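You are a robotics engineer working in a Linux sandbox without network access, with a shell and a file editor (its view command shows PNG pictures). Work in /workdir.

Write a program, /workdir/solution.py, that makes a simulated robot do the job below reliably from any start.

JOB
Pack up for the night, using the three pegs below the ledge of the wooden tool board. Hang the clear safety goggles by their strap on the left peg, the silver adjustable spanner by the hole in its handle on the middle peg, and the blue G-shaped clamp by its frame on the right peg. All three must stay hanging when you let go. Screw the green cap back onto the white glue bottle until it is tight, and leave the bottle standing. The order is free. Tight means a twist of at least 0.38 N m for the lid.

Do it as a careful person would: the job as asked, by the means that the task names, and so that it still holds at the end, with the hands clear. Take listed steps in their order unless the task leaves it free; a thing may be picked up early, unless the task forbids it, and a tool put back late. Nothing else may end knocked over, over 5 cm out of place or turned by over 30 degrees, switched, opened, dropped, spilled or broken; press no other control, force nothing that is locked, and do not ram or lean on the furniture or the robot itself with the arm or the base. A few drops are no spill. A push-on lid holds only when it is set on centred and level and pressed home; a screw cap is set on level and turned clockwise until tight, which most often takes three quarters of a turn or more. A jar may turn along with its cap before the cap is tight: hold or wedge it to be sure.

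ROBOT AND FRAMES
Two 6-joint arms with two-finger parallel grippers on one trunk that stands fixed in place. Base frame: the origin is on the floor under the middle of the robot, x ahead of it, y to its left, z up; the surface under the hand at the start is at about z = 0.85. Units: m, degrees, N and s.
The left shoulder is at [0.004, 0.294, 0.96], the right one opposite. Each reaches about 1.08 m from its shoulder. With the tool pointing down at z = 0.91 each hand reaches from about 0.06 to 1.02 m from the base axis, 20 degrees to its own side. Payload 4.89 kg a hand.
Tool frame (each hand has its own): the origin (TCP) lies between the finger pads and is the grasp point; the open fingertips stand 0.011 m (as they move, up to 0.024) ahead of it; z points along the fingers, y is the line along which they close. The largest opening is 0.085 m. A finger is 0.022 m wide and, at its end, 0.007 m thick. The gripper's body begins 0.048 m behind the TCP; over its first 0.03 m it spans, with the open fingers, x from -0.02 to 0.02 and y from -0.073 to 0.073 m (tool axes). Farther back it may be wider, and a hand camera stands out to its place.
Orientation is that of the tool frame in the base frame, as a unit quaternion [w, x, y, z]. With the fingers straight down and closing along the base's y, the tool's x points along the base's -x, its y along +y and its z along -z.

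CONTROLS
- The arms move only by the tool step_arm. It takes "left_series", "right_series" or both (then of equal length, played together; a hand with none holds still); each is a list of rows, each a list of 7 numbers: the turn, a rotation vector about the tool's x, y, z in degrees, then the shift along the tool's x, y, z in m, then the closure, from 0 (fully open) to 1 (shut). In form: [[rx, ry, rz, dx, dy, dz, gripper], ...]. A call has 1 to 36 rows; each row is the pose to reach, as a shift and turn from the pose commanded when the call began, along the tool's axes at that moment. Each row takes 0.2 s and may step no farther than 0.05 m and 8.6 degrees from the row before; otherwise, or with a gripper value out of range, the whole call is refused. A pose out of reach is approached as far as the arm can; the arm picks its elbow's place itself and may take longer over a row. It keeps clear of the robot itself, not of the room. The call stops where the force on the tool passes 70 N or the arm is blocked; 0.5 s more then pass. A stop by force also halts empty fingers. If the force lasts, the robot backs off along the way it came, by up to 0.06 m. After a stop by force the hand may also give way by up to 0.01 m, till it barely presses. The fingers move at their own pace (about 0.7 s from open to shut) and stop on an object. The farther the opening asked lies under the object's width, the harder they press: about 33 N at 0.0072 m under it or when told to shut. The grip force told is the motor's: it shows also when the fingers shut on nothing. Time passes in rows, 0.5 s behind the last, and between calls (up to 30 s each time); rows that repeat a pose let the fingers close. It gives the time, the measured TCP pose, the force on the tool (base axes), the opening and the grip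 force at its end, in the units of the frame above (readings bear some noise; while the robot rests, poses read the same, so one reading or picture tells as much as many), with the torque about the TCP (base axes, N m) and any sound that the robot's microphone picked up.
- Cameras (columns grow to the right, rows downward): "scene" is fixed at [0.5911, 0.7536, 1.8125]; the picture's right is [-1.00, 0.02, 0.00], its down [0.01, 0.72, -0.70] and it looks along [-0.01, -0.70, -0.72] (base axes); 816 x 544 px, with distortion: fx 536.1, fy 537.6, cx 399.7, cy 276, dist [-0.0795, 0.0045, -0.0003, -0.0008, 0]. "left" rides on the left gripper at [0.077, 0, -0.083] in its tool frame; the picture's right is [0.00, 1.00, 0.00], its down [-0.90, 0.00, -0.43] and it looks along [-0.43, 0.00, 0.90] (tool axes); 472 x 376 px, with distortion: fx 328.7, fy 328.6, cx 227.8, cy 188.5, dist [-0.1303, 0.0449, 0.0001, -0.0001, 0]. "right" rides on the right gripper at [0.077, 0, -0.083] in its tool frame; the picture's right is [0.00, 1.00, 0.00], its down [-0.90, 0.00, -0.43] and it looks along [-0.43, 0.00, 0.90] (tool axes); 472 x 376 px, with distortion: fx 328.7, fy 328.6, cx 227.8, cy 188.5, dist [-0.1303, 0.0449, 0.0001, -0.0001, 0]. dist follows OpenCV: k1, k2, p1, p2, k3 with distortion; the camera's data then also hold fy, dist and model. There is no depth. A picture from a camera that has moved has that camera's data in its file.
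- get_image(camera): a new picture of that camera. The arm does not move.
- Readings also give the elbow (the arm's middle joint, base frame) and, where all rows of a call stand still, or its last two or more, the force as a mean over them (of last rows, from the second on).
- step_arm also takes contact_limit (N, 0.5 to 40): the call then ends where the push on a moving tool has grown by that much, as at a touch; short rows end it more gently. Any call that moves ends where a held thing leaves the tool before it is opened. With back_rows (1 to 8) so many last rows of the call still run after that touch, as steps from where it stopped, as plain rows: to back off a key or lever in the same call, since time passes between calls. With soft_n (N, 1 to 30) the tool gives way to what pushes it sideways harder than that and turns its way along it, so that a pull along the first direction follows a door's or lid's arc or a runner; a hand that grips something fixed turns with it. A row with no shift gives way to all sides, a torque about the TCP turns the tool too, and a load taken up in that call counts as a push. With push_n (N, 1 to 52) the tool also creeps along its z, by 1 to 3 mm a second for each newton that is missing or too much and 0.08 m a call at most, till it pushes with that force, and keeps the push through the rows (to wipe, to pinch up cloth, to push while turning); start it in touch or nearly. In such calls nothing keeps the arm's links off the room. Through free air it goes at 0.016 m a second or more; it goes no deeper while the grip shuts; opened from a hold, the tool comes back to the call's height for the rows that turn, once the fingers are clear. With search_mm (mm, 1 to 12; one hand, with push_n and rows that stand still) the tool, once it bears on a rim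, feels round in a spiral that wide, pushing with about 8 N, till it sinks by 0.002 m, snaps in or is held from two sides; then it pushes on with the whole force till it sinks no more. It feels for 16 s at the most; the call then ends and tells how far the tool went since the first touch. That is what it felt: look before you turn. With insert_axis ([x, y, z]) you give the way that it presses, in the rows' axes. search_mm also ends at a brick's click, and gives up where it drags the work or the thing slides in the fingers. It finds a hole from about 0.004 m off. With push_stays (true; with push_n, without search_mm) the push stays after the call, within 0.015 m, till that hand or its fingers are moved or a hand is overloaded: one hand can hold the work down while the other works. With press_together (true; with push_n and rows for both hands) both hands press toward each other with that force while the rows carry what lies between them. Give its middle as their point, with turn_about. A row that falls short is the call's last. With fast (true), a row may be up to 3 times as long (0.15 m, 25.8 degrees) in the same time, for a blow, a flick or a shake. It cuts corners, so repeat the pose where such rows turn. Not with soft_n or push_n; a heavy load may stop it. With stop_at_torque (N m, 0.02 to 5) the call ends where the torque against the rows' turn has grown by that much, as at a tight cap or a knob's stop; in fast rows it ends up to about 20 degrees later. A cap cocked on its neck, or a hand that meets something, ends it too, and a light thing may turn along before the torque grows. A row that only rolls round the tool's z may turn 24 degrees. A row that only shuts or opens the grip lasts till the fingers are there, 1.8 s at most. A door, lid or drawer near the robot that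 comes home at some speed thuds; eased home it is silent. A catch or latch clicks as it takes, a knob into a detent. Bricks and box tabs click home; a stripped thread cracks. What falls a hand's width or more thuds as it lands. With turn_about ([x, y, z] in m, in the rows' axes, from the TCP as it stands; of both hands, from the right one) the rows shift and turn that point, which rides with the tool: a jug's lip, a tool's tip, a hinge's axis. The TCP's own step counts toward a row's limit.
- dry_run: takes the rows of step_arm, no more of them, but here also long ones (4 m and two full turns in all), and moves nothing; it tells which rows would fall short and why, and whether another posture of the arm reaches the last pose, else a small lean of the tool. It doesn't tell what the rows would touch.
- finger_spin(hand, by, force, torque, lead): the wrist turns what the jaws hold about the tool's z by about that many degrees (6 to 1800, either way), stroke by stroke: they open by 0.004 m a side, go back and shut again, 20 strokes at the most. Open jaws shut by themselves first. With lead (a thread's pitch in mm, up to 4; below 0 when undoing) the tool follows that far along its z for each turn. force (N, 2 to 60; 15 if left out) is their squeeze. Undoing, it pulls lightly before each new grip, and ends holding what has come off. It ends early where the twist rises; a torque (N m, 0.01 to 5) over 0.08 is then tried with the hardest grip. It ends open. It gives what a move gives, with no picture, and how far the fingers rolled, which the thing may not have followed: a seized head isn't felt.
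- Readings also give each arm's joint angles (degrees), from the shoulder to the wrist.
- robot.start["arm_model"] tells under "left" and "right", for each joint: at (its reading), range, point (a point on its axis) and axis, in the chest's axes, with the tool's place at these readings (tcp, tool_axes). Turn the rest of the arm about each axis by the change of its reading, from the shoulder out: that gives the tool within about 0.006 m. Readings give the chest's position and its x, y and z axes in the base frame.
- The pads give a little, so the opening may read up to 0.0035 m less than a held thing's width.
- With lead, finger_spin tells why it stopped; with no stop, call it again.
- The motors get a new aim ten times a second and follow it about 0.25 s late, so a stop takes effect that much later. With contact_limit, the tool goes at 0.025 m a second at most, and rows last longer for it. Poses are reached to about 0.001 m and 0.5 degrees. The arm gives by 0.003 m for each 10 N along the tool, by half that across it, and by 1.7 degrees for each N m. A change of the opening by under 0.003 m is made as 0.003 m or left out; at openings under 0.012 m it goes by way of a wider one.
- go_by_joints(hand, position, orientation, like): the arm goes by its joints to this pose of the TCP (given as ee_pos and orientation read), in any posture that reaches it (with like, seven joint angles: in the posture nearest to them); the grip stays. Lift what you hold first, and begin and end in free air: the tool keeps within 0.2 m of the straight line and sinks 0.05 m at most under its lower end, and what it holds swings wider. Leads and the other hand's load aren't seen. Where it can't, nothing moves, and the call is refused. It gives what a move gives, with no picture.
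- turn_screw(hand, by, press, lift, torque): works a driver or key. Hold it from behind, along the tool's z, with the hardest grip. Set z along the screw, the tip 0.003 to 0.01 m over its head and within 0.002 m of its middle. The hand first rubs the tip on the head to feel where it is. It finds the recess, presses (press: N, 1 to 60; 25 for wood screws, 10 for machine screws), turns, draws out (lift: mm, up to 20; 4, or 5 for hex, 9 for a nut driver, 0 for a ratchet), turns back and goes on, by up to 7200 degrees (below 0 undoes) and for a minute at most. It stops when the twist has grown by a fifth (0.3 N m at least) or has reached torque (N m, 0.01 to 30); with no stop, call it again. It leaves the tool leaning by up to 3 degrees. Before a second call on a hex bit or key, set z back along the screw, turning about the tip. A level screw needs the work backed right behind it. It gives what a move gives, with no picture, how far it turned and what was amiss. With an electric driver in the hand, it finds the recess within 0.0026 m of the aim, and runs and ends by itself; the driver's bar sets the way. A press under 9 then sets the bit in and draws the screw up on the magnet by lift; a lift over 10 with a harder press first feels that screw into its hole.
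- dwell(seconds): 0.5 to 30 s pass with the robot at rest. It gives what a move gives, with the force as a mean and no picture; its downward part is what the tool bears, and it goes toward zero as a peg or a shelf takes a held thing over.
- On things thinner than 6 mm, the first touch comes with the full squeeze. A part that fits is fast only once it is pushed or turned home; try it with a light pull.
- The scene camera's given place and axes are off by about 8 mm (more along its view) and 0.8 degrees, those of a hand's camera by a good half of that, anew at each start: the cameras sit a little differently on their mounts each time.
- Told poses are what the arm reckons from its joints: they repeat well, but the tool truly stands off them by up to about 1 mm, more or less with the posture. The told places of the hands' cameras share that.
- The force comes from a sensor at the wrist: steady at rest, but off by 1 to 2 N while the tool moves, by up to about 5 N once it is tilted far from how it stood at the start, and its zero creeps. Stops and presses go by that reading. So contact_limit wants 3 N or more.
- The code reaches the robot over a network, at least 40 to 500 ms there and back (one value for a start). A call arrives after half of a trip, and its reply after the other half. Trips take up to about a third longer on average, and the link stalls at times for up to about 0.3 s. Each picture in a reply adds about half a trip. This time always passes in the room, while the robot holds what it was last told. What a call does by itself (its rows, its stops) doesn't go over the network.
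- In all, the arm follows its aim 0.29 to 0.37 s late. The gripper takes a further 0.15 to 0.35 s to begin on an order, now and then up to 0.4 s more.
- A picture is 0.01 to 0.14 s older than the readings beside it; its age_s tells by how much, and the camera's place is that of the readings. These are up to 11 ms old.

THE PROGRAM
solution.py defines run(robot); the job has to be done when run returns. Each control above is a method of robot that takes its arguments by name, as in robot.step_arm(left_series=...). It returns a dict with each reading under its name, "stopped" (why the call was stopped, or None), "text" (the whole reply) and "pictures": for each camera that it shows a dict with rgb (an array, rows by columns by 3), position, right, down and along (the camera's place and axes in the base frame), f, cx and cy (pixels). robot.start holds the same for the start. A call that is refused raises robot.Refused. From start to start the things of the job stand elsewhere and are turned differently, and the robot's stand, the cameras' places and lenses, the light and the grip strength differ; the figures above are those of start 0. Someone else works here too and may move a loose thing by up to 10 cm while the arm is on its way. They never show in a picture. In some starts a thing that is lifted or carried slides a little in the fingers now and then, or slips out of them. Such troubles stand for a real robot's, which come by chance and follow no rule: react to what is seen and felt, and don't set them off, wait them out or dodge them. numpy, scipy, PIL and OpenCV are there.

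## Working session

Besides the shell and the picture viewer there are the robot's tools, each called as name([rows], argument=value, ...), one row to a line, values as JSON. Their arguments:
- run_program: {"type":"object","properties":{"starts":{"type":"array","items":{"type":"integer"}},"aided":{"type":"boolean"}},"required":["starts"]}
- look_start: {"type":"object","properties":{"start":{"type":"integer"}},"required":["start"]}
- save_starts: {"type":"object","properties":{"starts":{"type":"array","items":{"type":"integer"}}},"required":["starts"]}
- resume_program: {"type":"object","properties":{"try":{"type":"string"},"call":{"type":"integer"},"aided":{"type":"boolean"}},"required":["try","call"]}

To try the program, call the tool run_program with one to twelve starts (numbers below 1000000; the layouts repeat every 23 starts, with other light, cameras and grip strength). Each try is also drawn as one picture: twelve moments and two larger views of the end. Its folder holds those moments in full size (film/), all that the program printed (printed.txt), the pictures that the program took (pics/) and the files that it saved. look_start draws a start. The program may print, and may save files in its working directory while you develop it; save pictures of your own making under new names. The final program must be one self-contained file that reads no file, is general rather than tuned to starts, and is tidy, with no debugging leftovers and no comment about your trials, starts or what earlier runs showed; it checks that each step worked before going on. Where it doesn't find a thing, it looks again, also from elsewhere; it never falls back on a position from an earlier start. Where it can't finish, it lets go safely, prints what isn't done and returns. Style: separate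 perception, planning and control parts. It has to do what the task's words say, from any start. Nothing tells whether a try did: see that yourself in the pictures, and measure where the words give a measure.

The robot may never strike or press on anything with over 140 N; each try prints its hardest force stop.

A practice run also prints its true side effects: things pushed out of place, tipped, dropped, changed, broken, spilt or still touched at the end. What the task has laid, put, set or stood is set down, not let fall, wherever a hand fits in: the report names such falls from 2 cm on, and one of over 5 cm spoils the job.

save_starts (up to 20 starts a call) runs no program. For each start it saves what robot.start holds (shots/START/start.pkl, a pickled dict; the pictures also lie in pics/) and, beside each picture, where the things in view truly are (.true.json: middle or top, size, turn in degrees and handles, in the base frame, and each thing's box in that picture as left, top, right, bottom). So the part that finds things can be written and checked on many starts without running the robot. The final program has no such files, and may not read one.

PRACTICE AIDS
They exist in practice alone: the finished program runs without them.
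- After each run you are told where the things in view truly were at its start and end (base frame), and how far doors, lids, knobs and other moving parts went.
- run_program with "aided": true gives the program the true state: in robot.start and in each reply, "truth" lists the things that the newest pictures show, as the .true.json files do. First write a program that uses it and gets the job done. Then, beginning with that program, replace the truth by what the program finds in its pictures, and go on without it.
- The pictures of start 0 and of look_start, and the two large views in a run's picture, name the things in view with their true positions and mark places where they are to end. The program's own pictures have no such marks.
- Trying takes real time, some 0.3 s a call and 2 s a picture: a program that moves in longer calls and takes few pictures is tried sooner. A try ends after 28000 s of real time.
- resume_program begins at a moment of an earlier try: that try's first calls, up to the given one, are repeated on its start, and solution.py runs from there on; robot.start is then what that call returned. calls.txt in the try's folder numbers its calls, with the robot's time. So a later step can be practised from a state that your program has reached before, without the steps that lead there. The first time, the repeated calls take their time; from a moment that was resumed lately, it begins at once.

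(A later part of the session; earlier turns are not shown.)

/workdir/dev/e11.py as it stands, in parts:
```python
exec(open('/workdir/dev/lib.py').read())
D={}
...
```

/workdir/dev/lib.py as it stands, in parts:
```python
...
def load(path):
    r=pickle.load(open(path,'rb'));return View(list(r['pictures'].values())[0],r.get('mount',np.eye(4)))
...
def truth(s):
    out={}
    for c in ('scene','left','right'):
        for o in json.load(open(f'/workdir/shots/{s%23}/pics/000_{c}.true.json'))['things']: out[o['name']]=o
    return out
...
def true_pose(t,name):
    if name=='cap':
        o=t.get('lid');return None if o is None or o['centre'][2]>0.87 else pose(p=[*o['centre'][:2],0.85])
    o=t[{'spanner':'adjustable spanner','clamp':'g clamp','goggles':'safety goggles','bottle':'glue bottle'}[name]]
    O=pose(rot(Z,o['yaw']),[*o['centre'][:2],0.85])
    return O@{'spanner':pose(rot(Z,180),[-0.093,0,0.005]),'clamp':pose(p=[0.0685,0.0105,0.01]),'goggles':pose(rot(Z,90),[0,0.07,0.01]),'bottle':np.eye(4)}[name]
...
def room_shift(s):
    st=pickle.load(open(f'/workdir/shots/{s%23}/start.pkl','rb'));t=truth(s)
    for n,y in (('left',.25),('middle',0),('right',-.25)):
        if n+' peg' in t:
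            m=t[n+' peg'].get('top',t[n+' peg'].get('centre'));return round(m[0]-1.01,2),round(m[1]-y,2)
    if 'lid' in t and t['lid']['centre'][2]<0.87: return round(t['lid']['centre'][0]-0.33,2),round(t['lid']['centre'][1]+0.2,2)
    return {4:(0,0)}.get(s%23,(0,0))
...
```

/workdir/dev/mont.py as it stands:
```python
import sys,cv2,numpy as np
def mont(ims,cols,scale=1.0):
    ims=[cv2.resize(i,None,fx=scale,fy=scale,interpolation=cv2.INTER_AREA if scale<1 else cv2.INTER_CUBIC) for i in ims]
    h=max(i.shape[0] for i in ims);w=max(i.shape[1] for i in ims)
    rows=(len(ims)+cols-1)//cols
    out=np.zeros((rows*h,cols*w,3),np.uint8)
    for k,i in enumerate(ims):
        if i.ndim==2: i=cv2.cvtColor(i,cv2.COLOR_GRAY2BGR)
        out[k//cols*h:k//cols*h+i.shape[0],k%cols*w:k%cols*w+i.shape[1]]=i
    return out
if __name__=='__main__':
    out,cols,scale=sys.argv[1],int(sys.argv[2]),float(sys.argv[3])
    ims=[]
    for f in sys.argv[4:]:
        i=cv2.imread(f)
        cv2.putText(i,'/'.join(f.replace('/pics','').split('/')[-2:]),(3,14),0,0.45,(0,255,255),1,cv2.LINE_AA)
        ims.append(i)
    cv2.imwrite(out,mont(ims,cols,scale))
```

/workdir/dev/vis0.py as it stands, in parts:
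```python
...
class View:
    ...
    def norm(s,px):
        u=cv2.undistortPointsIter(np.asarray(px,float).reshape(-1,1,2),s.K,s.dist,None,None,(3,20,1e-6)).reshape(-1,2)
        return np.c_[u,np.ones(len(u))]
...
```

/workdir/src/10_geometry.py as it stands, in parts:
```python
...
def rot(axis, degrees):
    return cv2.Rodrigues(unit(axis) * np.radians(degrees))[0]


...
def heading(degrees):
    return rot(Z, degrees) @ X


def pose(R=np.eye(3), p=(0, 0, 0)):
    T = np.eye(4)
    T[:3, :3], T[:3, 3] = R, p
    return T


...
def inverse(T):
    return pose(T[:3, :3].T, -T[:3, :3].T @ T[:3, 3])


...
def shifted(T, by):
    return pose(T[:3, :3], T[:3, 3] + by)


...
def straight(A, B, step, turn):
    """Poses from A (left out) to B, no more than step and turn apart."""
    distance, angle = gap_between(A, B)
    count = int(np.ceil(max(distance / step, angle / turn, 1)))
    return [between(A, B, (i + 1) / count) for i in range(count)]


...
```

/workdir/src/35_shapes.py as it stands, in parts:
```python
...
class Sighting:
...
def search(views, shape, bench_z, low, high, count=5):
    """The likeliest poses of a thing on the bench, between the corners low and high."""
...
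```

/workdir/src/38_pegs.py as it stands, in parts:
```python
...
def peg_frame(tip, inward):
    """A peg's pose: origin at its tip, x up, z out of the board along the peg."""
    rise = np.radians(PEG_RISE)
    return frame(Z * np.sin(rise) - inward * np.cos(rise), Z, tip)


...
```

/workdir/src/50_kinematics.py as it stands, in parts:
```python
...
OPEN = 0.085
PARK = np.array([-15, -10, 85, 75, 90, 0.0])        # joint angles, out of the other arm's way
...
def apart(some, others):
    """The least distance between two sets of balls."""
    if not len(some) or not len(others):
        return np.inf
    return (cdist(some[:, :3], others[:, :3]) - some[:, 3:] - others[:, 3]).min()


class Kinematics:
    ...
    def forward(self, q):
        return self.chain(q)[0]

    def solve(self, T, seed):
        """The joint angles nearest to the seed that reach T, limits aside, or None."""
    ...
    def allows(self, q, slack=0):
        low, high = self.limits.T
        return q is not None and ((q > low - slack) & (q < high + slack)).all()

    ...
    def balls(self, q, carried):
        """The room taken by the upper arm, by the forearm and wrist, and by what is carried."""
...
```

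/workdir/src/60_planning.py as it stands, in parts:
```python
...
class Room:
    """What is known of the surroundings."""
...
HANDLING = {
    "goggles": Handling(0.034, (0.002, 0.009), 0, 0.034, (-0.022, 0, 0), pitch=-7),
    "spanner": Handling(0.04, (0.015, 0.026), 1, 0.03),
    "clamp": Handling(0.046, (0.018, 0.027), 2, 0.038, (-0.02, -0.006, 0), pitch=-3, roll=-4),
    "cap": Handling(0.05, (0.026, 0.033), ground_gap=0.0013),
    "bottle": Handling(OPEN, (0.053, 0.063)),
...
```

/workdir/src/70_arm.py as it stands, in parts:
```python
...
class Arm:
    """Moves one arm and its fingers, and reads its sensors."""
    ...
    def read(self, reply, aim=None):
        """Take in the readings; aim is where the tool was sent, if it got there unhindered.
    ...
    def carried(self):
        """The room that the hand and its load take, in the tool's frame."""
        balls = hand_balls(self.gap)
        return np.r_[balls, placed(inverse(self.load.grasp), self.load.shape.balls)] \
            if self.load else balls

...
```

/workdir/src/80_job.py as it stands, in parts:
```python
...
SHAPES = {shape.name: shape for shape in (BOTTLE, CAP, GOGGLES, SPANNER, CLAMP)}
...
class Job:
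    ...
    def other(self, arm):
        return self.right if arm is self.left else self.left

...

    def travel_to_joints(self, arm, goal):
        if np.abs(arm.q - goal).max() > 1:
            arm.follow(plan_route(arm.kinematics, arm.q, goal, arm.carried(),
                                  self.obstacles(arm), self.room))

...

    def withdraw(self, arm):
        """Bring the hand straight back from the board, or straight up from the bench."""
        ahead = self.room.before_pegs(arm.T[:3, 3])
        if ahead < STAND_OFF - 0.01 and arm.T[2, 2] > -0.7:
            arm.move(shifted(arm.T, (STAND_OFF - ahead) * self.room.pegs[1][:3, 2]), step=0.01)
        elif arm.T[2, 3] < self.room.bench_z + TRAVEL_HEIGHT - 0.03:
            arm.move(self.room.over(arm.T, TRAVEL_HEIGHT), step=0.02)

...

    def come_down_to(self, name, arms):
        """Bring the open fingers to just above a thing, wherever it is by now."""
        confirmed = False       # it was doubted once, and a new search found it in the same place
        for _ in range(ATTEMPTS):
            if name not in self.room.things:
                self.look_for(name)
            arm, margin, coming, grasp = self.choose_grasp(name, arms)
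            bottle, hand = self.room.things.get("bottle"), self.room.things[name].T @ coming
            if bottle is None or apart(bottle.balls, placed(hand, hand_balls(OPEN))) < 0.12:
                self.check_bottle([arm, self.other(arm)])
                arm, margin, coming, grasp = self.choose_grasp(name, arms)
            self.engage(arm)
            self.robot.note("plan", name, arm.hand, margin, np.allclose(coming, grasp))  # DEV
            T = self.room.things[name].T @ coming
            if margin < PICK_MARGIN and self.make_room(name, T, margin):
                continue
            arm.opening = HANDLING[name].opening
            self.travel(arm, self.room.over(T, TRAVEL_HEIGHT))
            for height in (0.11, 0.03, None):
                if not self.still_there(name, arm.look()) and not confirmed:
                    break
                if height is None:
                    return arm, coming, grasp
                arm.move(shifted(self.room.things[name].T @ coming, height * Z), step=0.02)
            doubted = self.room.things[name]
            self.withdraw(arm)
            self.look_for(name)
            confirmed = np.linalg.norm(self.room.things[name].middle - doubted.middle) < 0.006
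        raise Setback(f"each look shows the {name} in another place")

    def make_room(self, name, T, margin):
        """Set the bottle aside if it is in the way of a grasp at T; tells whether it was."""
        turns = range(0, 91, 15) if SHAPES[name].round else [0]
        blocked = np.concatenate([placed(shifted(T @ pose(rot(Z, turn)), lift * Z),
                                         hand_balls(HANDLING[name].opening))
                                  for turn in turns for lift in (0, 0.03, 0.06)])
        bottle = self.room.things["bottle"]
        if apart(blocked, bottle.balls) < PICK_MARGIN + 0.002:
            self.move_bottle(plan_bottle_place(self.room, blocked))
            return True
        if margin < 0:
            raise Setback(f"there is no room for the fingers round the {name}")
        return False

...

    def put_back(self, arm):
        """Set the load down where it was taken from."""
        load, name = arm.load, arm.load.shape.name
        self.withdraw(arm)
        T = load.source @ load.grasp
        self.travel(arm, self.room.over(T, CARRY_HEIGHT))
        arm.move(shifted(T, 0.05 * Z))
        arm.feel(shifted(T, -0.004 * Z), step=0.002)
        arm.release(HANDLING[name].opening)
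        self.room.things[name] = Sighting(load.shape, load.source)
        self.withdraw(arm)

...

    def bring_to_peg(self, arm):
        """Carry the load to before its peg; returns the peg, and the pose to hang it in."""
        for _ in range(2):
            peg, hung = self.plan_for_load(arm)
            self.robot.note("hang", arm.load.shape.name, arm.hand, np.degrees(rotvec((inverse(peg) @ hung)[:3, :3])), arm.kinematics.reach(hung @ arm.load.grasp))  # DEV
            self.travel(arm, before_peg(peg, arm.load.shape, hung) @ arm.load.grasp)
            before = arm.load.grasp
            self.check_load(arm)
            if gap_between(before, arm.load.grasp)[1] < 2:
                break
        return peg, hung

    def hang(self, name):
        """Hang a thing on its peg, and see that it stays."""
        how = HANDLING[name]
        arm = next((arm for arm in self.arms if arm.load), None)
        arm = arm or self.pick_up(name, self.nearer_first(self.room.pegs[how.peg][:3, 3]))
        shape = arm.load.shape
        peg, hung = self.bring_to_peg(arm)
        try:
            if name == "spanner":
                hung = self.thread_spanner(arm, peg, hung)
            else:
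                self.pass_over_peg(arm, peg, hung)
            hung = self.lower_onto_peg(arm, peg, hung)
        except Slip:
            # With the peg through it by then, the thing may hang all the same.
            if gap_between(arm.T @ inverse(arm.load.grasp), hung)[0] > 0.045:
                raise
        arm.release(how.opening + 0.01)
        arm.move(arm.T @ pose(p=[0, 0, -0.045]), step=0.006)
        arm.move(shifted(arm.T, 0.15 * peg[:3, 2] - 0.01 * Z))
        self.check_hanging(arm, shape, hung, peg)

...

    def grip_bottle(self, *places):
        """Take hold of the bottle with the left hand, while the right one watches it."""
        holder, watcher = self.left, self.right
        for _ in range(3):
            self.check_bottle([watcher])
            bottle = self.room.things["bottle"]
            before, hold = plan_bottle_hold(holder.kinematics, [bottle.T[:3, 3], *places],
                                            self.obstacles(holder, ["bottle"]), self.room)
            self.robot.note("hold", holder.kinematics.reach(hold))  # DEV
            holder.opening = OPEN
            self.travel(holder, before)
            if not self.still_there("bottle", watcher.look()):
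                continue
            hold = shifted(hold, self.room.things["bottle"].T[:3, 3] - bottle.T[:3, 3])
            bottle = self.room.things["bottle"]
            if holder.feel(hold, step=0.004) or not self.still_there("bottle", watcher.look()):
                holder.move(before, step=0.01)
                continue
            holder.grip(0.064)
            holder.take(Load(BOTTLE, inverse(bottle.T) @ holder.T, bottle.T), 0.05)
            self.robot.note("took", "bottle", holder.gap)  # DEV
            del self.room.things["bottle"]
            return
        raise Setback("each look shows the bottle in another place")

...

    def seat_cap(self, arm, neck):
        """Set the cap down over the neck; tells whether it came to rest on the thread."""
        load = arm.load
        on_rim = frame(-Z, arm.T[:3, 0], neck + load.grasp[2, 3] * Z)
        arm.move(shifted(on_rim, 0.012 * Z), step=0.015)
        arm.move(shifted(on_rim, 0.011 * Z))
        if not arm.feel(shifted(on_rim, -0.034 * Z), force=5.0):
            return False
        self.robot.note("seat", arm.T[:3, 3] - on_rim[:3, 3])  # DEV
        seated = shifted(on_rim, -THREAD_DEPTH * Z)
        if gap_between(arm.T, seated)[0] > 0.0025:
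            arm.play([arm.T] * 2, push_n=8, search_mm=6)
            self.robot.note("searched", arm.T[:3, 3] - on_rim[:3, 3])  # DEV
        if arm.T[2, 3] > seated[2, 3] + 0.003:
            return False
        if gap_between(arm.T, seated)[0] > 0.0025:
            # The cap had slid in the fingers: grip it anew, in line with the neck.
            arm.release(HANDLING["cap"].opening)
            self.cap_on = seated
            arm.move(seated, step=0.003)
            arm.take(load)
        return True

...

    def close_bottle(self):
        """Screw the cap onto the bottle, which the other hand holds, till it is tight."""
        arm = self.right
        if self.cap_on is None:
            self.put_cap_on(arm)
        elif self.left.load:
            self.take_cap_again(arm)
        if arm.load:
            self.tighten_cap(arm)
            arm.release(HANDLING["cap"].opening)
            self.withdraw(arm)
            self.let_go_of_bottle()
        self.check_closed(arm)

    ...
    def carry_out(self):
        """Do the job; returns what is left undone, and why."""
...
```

View /workdir/v/a.png

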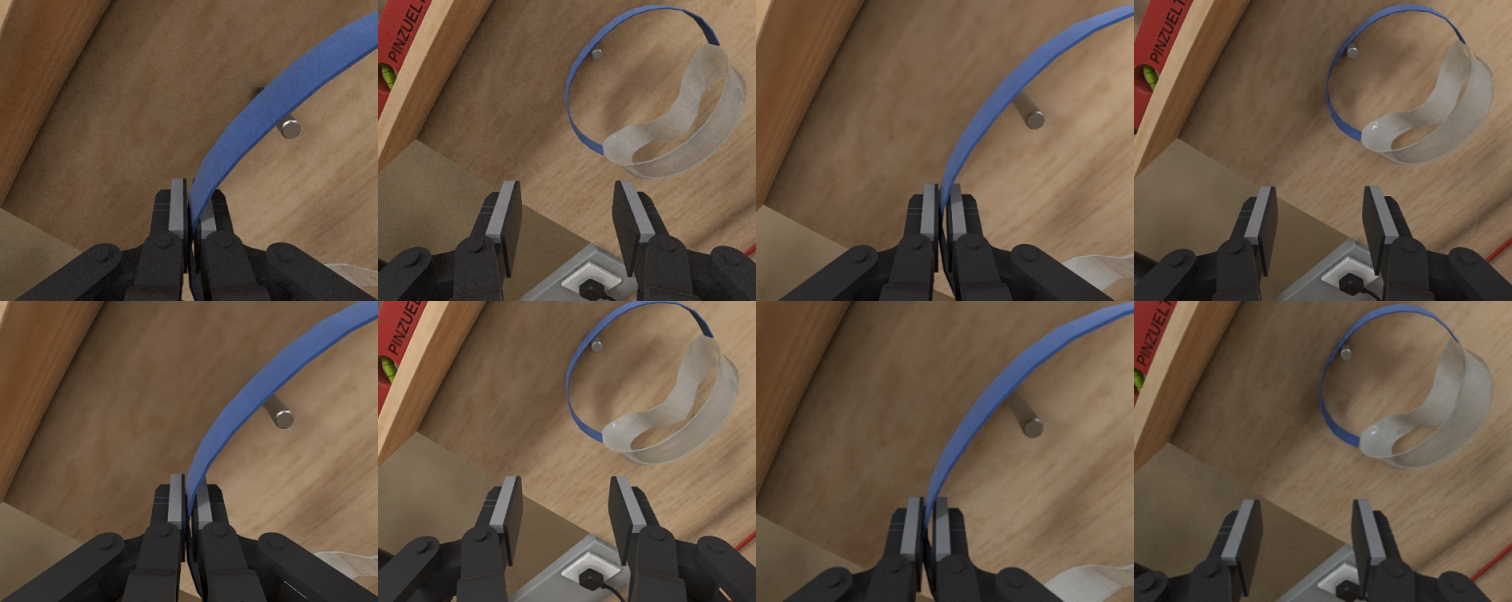

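```bash
cd /workdir
cat > dev/fuzz.py <<'EOF'
import os;os.environ['OMP_NUM_THREADS']='1';os.environ['OPENBLAS_NUM_THREADS']='1'
exec(open('/workdir/dev/lib.py').read())
cv2.setNumThreads(1)
import io,contextlib,types
W=types.SimpleNamespace()
class Bot:
    Refused=KeyboardInterrupt
    def __init__(s,st): s.start=st;s.last={'left_grip_force':0,'right_grip_force':0}
    def note(s,*a,**k):
        if a[0] in('aside',): W.log.append(f'aside{np.linalg.norm(a[1])*1000:.0f}')
        if a[0]=='SETBACK': W.log.append('<<'+a[1]+'>>')
        if a[0]=='plan': W.log.append(f'{a[1][:2]}{a[2][0]}{a[3]*1000:.0f}'+('' if a[4] else '*'))
        if a[0]=='hang': W.log.append('r%d,y%d'%tuple(np.round(a[3][[2,0]])))
def who():
    f=sys._getframe(2);names=[]
    while f:
        if isinstance(f.f_locals.get('self'),Job): names.append(f.f_code.co_name)
        f=f.f_back
    return names
def play(s,poses,**o):
    names=who();K=s.kinematics
    for i,T in enumerate(poses):
        q=K.solve(T,s.q)
        if q is None: W.flag('noik',names,0);q=s.q
        elif not K.allows(q,2.5): 
            over=np.maximum(K.limits[:,0]-q,q-K.limits[:,1])-2.5
            if over.argmax() not in (2,4) or over.max()>5: W.flag('limit%d'%over.argmax(),names,-over.max())
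        s.q=q;s.T=s.sensed=T
        if i%2==0 or i==len(poses)-1:
            up,lo,tool=K.balls(q,s.carried());other=W.job.other(s)
            d=apart(np.r_[up,lo,tool],other.balls())
            if d<0.005: W.flag('arms',names,d*1000)
            for n,t in W.true.items():
                if n==W.target and (names[0] in('come_down_to','pick_up','put_back','withdraw') or n=='bottle' ) : continue
                if n=='bottle' and 'close_bottle' in names and names[0] not in ('travel_to_joints','come_down_to','pick_up'): continue
                d=apart(np.r_[lo,tool],t.balls)
                if d<0.002: W.flag('hit '+n,names,d*1000)
    return None
def feel(s,goal,force=4,step=0.001):
    n=who()[0];touch=False
    if n=='pick_up' and step==0.001: goal=shifted(goal,0.006*Z);touch=True
    if n in('put_back','move_bottle'): goal=shifted(goal,0.004*Z);touch=True
    if n=='lower_onto_peg': goal=shifted(goal,0.01*Z);touch=True
    if n=='seat_cap': goal=shifted(goal,0.0245*Z);touch=True
    if n=='grip_bottle': W.target='bottle'
    s.play(straight(s.T,goal,0.02,5));return touch
def grip(s,o):
    s.opening=s.gap=float(np.clip(o,0,OPEN))
def take(s,load,opening=0):
    s.opening=opening;s.gap=np.mean(HANDLING[load.shape.name].widths);s.load=load
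    t=W.true.pop(load.shape.name,None)
    if t and load.shape.name!='bottle' and W.rng.random()<0.15 and load.shape.name not in W.putback: W.putback[load.shape.name]=True
def release(s,o):
    l=s.load;s.load=None;s.grip(o);T=s.T@inverse(l.grasp);W.target=l.shape.name
    if T[2,3]<0.9: W.true[l.shape.name]=Sighting(l.shape,T)
Arm.play,Arm.feel,Arm.grip,Arm.take,Arm.release=play,feel,grip,take,release
Arm.look=lambda s:types.SimpleNamespace(tool=s.T);Arm.wait=lambda s,t:None
def noisy(t): return Sighting(t.shape,t.T@pose(rot(Z,0 if t.shape.round else W.rng.normal(0,0.5)),np.r_[W.rng.normal(0,0.0008,2),0]),1.5)
def measure_on_bench(views,s):
    n=s.shape.name
    if n not in W.true: return Sighting(s.shape,s.T,1)
    if who()[1:2]==['come_down_to']:
        W.target=n
        if n in W.moves and W.rng.random()<0.5:
            W.moves.remove(n)
            for _ in range(50):
                t=W.true[n];m=t.middle;new=Sighting(t.shape,pose(p=m+W.rng.uniform(0.04,0.1)*heading(W.rng.uniform(0,360)))@pose(rot(Z,0 if t.shape.round else W.rng.normal(0,5)))@pose(p=-m)@t.T)
                if ok(new,W.true,0.01): W.true[n]=new;W.log.append('moved');break
    t=W.true[n]
    return noisy(t) if np.linalg.norm(t.middle-s.middle)<0.012 else Sighting(s.shape,s.T,0)
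def locate(views,shape,*a): return noisy(W.true[shape.name])
def measure_in_hand(view,shape,grasp):
    if W.putback.get(shape.name): W.putback[shape.name]=False;return grasp,0
    sw=W.rng.choice([0,0,0,-3,-5,-12,-20]) if shape.name=='spanner' and who()[1]=='bring_to_peg' and not W.swung else -W.rng.random()*3
    if shape.name=='spanner': W.swung=True
    P=pose(p=[0,0,0.018]);return grasp@P@pose(rot(Y,sw),[W.rng.random()*0.002,0,0])@inverse(P),1
measure_peg=lambda v,p:p;spanner_unmoved=lambda *a:True;measure_hanging=lambda v,s,T:(T,1)
def turn_cap(s,arm,deg,step,**o):
    stiff=False
    if o:
        if W.turned+deg>252: deg=252-W.turned;stiff=True
        W.turned+=deg
    elif step==3: arm.moment=arm.moment+[0,0,0.2]
    n=int(abs(deg)/20)+1;arm.play([arm.T@pose(rot(Z,deg*(i+1)/n)) for i in range(n)]);return deg,stiff
Job.turn_cap=turn_cap
_seat=Job.seat_cap
def seat(s,arm,neck):
    r=_seat(s,arm,neck)
    if W.putback.get('cap'): W.putback['cap']=False;return False
    return r
Job.seat_cap=seat
def ok(new,things,gap):
    b=new.balls
    if (b[:,0]-b[:,3]).min()<W.dx+0.20 or (b[:,0]+b[:,3]).max()>W.dx+0.53 or np.abs(b[:,1]-W.dy).max()>0.52: return False
    f=lambda b:b*[1,1,0,1]
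    return all(apart(f(b),f(t.balls))>gap for n,t in things.items() if n!=new.shape.name)
def survey(s):
    for a in s.arms: a.q=PARK.copy();a.T=a.sensed=a.kinematics.forward(PARK)
    s.room=Room(0.85,[peg_frame([0.971+W.dx,W.dy+y,1.2275],X) for y in (0.25,0,-0.25)])
    s.room.things={n:noisy(t) for n,t in W.true.items()}
Job.survey=survey
def one(seed):
    rng=W.rng=np.random.default_rng(seed);W.dx,W.dy=rng.choice([-0.05,0,0.05],2);W.true={};W.log=[];W.flags={};W.target=None;W.turned=0;W.putback={};W.swung=False
    def flag(k,names,v): key=k+'@'+'/'.join(n for n in names[:3] if n not in('attempt','travel_to_joints'));W.flags[key]=min(W.flags.get(key,99),round(v))
    W.flag=flag
    R={'cap':(.33,.33,-.2,-.2),'spanner':(.33,.46,-.11,.0),'clamp':(.31,.43,-.47,-.3),'goggles':(.30,.42,.12,.33),'bottle':(.30,.49,-.34,-.02)}
    while len(W.true)<5:
        W.true={}
        for n,(a,b,c,d) in R.items():
            for _ in range(100):
                sh=SHAPES[n];T=pose(rot(Z,0 if sh.round else rng.uniform(0,360)),[rng.uniform(a,b)+W.dx,rng.uniform(c,d)+W.dy,0.85])
                T=T@{'spanner':pose(rot(Z,180),[-0.093,0,0.005]),'clamp':pose(p=[0.0685,0.0105,0.01]),'goggles':pose(rot(Z,90),[0,0.07,0.01])}.get(n,np.eye(4))
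                if ok(Sighting(sh,T),W.true,GAP): W.true[n]=Sighting(sh,T);break
    W.first=dict(W.true)
    W.moves=[n for n in ('goggles','spanner','clamp','cap') if rng.random()<0.12]
    st=pickle.load(open(f'/workdir/shots/{seed%23}/start.pkl','rb'));t0=time.time()
    W.job=Job(Bot(st))
    with contextlib.redirect_stdout(io.StringIO()): undone=W.job.carry_out()
    log=[k for k,_ in itertools.groupby(W.log)]
    print(seed,'FAIL' if undone else 'ok',W.dx,W.dy,' '.join(log).replace("<<the load does not lie in the fingers as it should>>","PB").replace("<<the cap would not go over the neck>>","PB")[:400],W.flags or '','%.0fs'%(time.time()-t0),flush=True)
GAP=0.012
if __name__=='__main__' and len(sys.argv)>2:
    for seed in range(int(sys.argv[1]),int(sys.argv[2])): one(seed)
EOF
python3 - <<'EOF'
exec(open('/workdir/dev/lib.py').read())
out=[]
for s in range(23):
    t=truth(s);dx,dy=room_shift(s)
    if s==22: dx,dy=-0.05,-0.05
    if s==15: dx,dy=-0.05,0
    if s==19: dx,dy=0,0.05
    S={n:Sighting(SHAPES[n],pose(p=[0.33+dx,-0.2+dy,0.85]) if n=='cap' else true_pose(t,n)) for n in SHAPES}
    f=lambda b:b*[1,1,0,1]
    g=sorted((apart(f(S[a].balls),f(S[b].balls)),a[:2]+b[:2]) for a,b in itertools.combinations(S,2))
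    B=np.concatenate([x.balls for x in S.values()])
    out.append(f'{s}:{g[0][1]}{g[0][0]*1000:.0f},{g[1][1]}{g[1][0]*1000:.0f} x{(B[:,0]-B[:,3]).min()-dx:.2f}-{(B[:,0]+B[:,3]).max()-dx:.2f} y{B[:,1].min()-dy:.2f}')
print(' | '.join(out))
EOF
timeout 500 python3 dev/fuzz.py 0 8
```

```text
0:bocl31,casp102 x0.24-0.47 y-0.49 | 1:bosp66,casp68 x0.26-0.53 y-0.50 | 2:boca56,bosp66 x0.28-0.49 y-0.49 | 3:boca46,bosp48 x0.25-0.49 y-0.44 | 4:bosp51,gosp84 x0.28-0.48 y-0.50 | 5:bosp23,gosp67 x0.25-0.51 y-0.48 | 6:cacl38,bosp67 x0.23-0.51 y-0.45 | 7:cacl35,boca53 x0.25-0.48 y-0.44 | 8:boca34,bosp39 x0.27-0.49 y-0.47 | 9:cacl68,casp93 x0.28-0.51 y-0.47 | 10:casp51,bocl73 x0.25-0.51 y-0.48 | 11:bocl17,boca29 x0.23-0.47 y-0.43 | 12:casp73,cacl105 x0.26-0.51 y-0.49 | 13:bosp67,cacl71 x0.31-0.52 y-0.45 | 14:bosp31,casp68 x0.26-0.50 y-0.50 | 15:bocl78,casp82 x0.29-0.51 y-0.49 | 16:cacl64,casp74 x0.24-0.51 y-0.48 | 17:bosp17,cacl39 x0.27-0.51 y-0.41 | 18:boca50,casp78 x0.24-0.50 y-0.49 | 19:bosp57,gosp79 x0.26-0.50 y-0.46 | 20:bocl75,bosp76 x0.24-0.51 y-0.39 | 21:boca18,bosp82 x0.24-0.51 y-0.41 | 22:cacl35,bosp63 x0.27-0.48 y-0.36
0 ok 0.05 0.0 gol219 r0,y0 spr48 r17,y3 r12,y6 clr31 r-9,y0 PB clr31 r-9,y0 car-7 aside28 car23 {'arms@seat_cap/put_cap_on/close_bottle': -25, 'arms@put_cap_on/close_bottle': -25, 'arms@regrip_cap/tighten_cap/close_bottle': 4, 'arms@tighten_cap/close_bottle': -25} 21s
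1 ok 0.0 0.0 gol143 r0,y0 spr80 r12,y0 clr40 r-9,y0 PB clr39 r-9,y0 car28 {'limit5@hang/carry_out': 0, 'limit5@check_hanging/hang': 0, 'arms@seat_cap/put_cap_on/close_bottle': -25, 'arms@put_cap_on/close_bottle': -25, 'arms@regrip_cap/tighten_cap/close_bottle': 4, 'arms@tighten_cap/close_bottle': -25} 6s
2 ok 0.05 -0.05 gol162 r0,y0 spr75 r-8,y0 clr52 r-9,y0 PB clr51 r-9,y0 car-3 aside30 car22 {'arms@seat_cap/put_cap_on/close_bottle': -25, 'arms@put_cap_on/close_bottle': -24, 'arms@regrip_cap/tighten_cap/close_bottle': 4, 'arms@tighten_cap/close_bottle': -24} 9s
3 ok 0.05 -0.05 gol182 r0,y0 spr10* r12,y0 r17,y0 clr114 r-9,y0 car-25 aside47 car18 {'arms@seat_cap/put_cap_on/close_bottle': -25, 'arms@put_cap_on/close_bottle': -25, 'arms@regrip_cap/tighten_cap/close_bottle': 4, 'arms@tighten_cap/close_bottle': -25} 17s
4 ok 0.05 0.05 gol206 r0,y0 PB gol205 r0,y0 spl13 r-12,y0 clr175 r-9,y0 car50 {'arms@seat_cap/put_cap_on/close_bottle': -25, 'arms@put_cap_on/close_bottle': -25, 'arms@regrip_cap/tighten_cap/close_bottle': 4, 'arms@tighten_cap/close_bottle': -25} 8s
5 ok 0.05 0.05 gol191 r0,y0 spl61 r-12,y0 r5,y0 clr93 moved clr139 r8,y0 car33 {'limit2@thread_spanner/hang': -8, 'arms@seat_cap/put_cap_on/close_bottle': -25, 'arms@put_cap_on/close_bottle': -25, 'arms@regrip_cap/tighten_cap/close_bottle': 4, 'arms@tighten_cap/close_bottle': -25} 7s
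6 ok 0.0 0.0 gol151 r0,y0 spr107 r12,y0 clr61 r8,y0 car40 {'arms@seat_cap/put_cap_on/close_bottle': -25, 'arms@put_cap_on/close_bottle': -25, 'arms@regrip_cap/tighten_cap/close_bottle': 4, 'arms@tighten_cap/close_bottle': -25} 5s
7 ok 0.05 0.0 gol97 r0,y0 PB gol97 r0,y0 spr51 r17,y3 clr63* r8,y0 PB clr61 r8,y0 car31 {'arms@seat_cap/put_cap_on/close_bottle': -25, 'arms@put_cap_on/close_bottle': -25, 'arms@regrip_cap/tighten_cap/close_bottle': 4, 'arms@tighten_cap/close_bottle': -25} 23s
```

```bash
cd /workdir && sed -i 's/d=apart(np.r_\[up,lo,tool\],other.balls())/d=apart(np.r_[up,lo,tool],np.concatenate(other.kinematics.balls(other.q,hand_balls(other.gap))))/; s/^GAP=0.012/GAP=0.016/' dev/fuzz.py && (python3 dev/fuzz.py 0 150 > /tmp/f1.txt 2>&1 & python3 dev/fuzz.py 150 300 > /tmp/f2.txt 2>&1; wait); cat /tmp/f1.txt /tmp/f2.txt | wc -l
```

```text
Still running in the background as job /tmp/bash_jobs.1000/6032680f2352 (pid 10509).
```

```bash
cd /workdir && wc -l /tmp/f1.txt /tmp/f2.txt; cat /tmp/f1.txt /tmp/f2.txt | grep "FAIL\|<<\|Error" | cut -c1-330; cat /tmp/f1.txt /tmp/f2.txt | python3 -c "
import sys,re,collections
D=collections.defaultdict(list)
for l in sys.stdin:
    m=re.search(r'\{.*\}',l)
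    if m:
        for k,v in eval(m.group()).items(): D[k].append((v,int(l.split()[0])))
for k in sorted(D): print(k,len(D[k]),sorted(D[k])[:5])"
```

```text
  136 /tmp/f1.txt
  137 /tmp/f2.txt
  273 total
11 FAIL -0.05 -0.05 gol134 r0,y0 spl-23 aside45 <<there is no free way for the arm>> {'arms@withdraw/park/let_go_of_bottle': 0} 23s
22 ok 0.05 0.0 gol111 moved gol107 r0,y0 spr74 r17,y3 <<the peg is out of reach with this grasp>> spr75 r17,y3 r12,y6 clr208 r-9,y0 PB clr209 r-9,y0 car27  47s
30 FAIL -0.05 -0.05 gol173 r0,y0 spl116 r5,y0 clr-31 <<there is no room for the fingers round the clamp>> clr-31 <<there is no room for the fingers round the clamp>> clr-31 <<there is no room for the fingers round the clamp>> clr-31 <<there is no room for the fingers round the clamp>> clr-31 <<there is no room for the fingers ro
35 ok -0.05 0.0 gol138 r0,y0 spr42 r12,y0 r-5,y0 clr55 moved <<there is no free way for the arm>> clr54 clr31* r-9,y0 car36 {'hit bottle@pick_up/hang': 1} 14s
39 ok 0.05 0.0 gol93 r0,y0 PB gol93 r0,y0 spr12 r17,y3 <<the peg is out of reach with this grasp>> spr13 r17,y3 clr145 moved clr165 r-9,y0 car-21 aside46 car25  41s
86 ok 0.05 0.0 gol126 r0,y0 spl6 aside20 spr25 r17,y3 <<the peg is out of reach with this grasp>> spr27 r17,y3 PB spr24 r17,y3 clr103* r-9,y0 car38 {'hit bottle@put_back/plan_for_load/bring_to_peg': -10, 'hit bottle@withdraw/put_back/plan_for_load': -10} 56s
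87 FAIL 0.0 0.0 gol69 r0,y0 PB gol69 r0,y0 spr67 r-8,y0 r0,y0 clr30 r-9,y0 car-18 aside44 <<there is no free way for the arm>> {'arms@withdraw/park/let_go_of_bottle': 0} 15s
128 ok 0.05 0.0 gol59 r0,y0 spr47 r12,y6 PB spr45 r12,y6 <<the peg is out of reach with this grasp>> spr46 r12,y6 clr144 r-9,y0 car126 moved car102  54s
130 ok 0.05 0.0 gol142 r0,y0 PB gol139 r0,y0 spr27 r17,y3 PB spr26 r17,y3 <<the peg is out of reach with this grasp>> spr27 r17,y3 clr56* r8,y0 PB clr56 r8,y0 car35  50s
160 FAIL -0.05 0.0 gol62 r0,y0 spr60 moved spl168 r8,y0 clr-52 <<there is no room for the fingers round the clamp>> clr-52 <<there is no room for the fingers round the clamp>> clr-52 <<there is no room for the fingers round the clamp>> clr-52 <<there is no room for the fingers round the clamp>> clr-52 <<there is no room for the 
169 ok 0.05 0.0 gol36 r0,y0 spr93 r17,y3 <<the peg is out of reach with this grasp>> spr94 r17,y3 clr17 r8,y0 PB clr20 r8,y0 r13,y0 car39  24s
201 FAIL -0.05 0.05 gol175 r0,y0 spr-35* aside71 <<there is no free way for the arm>> {'arms@withdraw/park/let_go_of_bottle': -6} 24s
238 FAIL 0.0 0.0 gol99 r0,y0 spr-17* aside45 <<there is no free way for the arm>> {'arms@withdraw/park/let_go_of_bottle': 0} 19s
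247 ok -0.05 0.05 gol142 r0,y0 spl110 r8,y0 r5,y0 clr74 r-9,y0 car-27 aside45 <<there is no free way for the arm>> car19 {'arms@withdraw/park/let_go_of_bottle': 0} 8s
252 FAIL 0.05 0.0 gol272 r0,y0 spr-35* aside71 <<there is no free way for the arm>> {'arms@withdraw/park/let_go_of_bottle': -13} 109s
286 FAIL -0.05 0.0 gol52 r0,y0 spr71 r-8,y0 r0,y0 clr9 moved clr-48 <<there is no room for the fingers round the clamp>> clr-48 <<there is no room for the fingers round the clamp>> clr-48 <<there is no room for the fingers round the clamp>> clr-48 <<there is no room for the fingers round the clamp>> clr-48 <<there is no room for
arms@withdraw/park/let_go_of_bottle 17 [(-13, 252), (-6, 201), (0, 11), (0, 87), (0, 238)]
hit bottle@pick_up/hang 1 [(1, 35)]
hit bottle@put_back/plan_for_load/bring_to_peg 1 [(-10, 86)]
hit bottle@withdraw/put_back/plan_for_load 1 [(-10, 86)]
limit2@thread_spanner/hang 3 [(-8, 5), (-7, 216), (-5, 153)]
limit5@check_hanging/hang 6 [(-1, 77), (-1, 116), (-1, 117), (0, 1), (0, 34)]
limit5@hang/carry_out 6 [(-1, 77), (-1, 116), (-1, 117), (0, 1), (0, 34)]
noik@lower_onto_peg/hang 2 [(0, 132), (0, 265)]
noik@thread_spanner/hang 3 [(0, 132), (0, 239), (0, 265)]
```

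```bash
cd /workdir && wc -l src/*.py && cat /tmp/f1.txt /tmp/f2.txt | grep -c . && grep FAIL /tmp/f1.txt /tmp/f2.txt | cut -c1-260
```

```text
  114 src/10_geometry.py
  129 src/20_camera.py
  158 src/30_fit.py
  203 src/35_shapes.py
   59 src/38_pegs.py
   85 src/40_measure.py
  114 src/50_kinematics.py
  270 src/60_planning.py
  125 src/70_arm.py
  641 src/80_job.py
 1898 total
277
/tmp/f1.txt:11 FAIL -0.05 -0.05 gol134 r0,y0 spl-23 aside45 <<there is no free way for the arm>> {'arms@withdraw/park/let_go_of_bottle': 0} 23s
/tmp/f1.txt:30 FAIL -0.05 -0.05 gol173 r0,y0 spl116 r5,y0 clr-31 <<there is no room for the fingers round the clamp>> clr-31 <<there is no room for the fingers round the clamp>> clr-31 <<there is no room for the fingers round the clamp>> clr-31 <<there is no r
/tmp/f1.txt:87 FAIL 0.0 0.0 gol69 r0,y0 PB gol69 r0,y0 spr67 r-8,y0 r0,y0 clr30 r-9,y0 car-18 aside44 <<there is no free way for the arm>> {'arms@withdraw/park/let_go_of_bottle': 0} 15s
/tmp/f2.txt:160 FAIL -0.05 0.0 gol62 r0,y0 spr60 moved spl168 r8,y0 clr-52 <<there is no room for the fingers round the clamp>> clr-52 <<there is no room for the fingers round the clamp>> clr-52 <<there is no room for the fingers round the clamp>> clr-52 <<the
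/tmp/f2.txt:201 FAIL -0.05 0.05 gol175 r0,y0 spr-35* aside71 <<there is no free way for the arm>> {'arms@withdraw/park/let_go_of_bottle': -6} 24s
/tmp/f2.txt:238 FAIL 0.0 0.0 gol99 r0,y0 spr-17* aside45 <<there is no free way for the arm>> {'arms@withdraw/park/let_go_of_bottle': 0} 19s
/tmp/f2.txt:252 FAIL 0.05 0.0 gol272 r0,y0 spr-35* aside71 <<there is no free way for the arm>> {'arms@withdraw/park/let_go_of_bottle': -13} 109s
/tmp/f2.txt:286 FAIL -0.05 0.0 gol52 r0,y0 spr71 r-8,y0 r0,y0 clr9 moved clr-48 <<there is no room for the fingers round the clamp>> clr-48 <<there is no room for the fingers round the clamp>> clr-48 <<there is no room for the fingers round the clamp>> clr-48 
```

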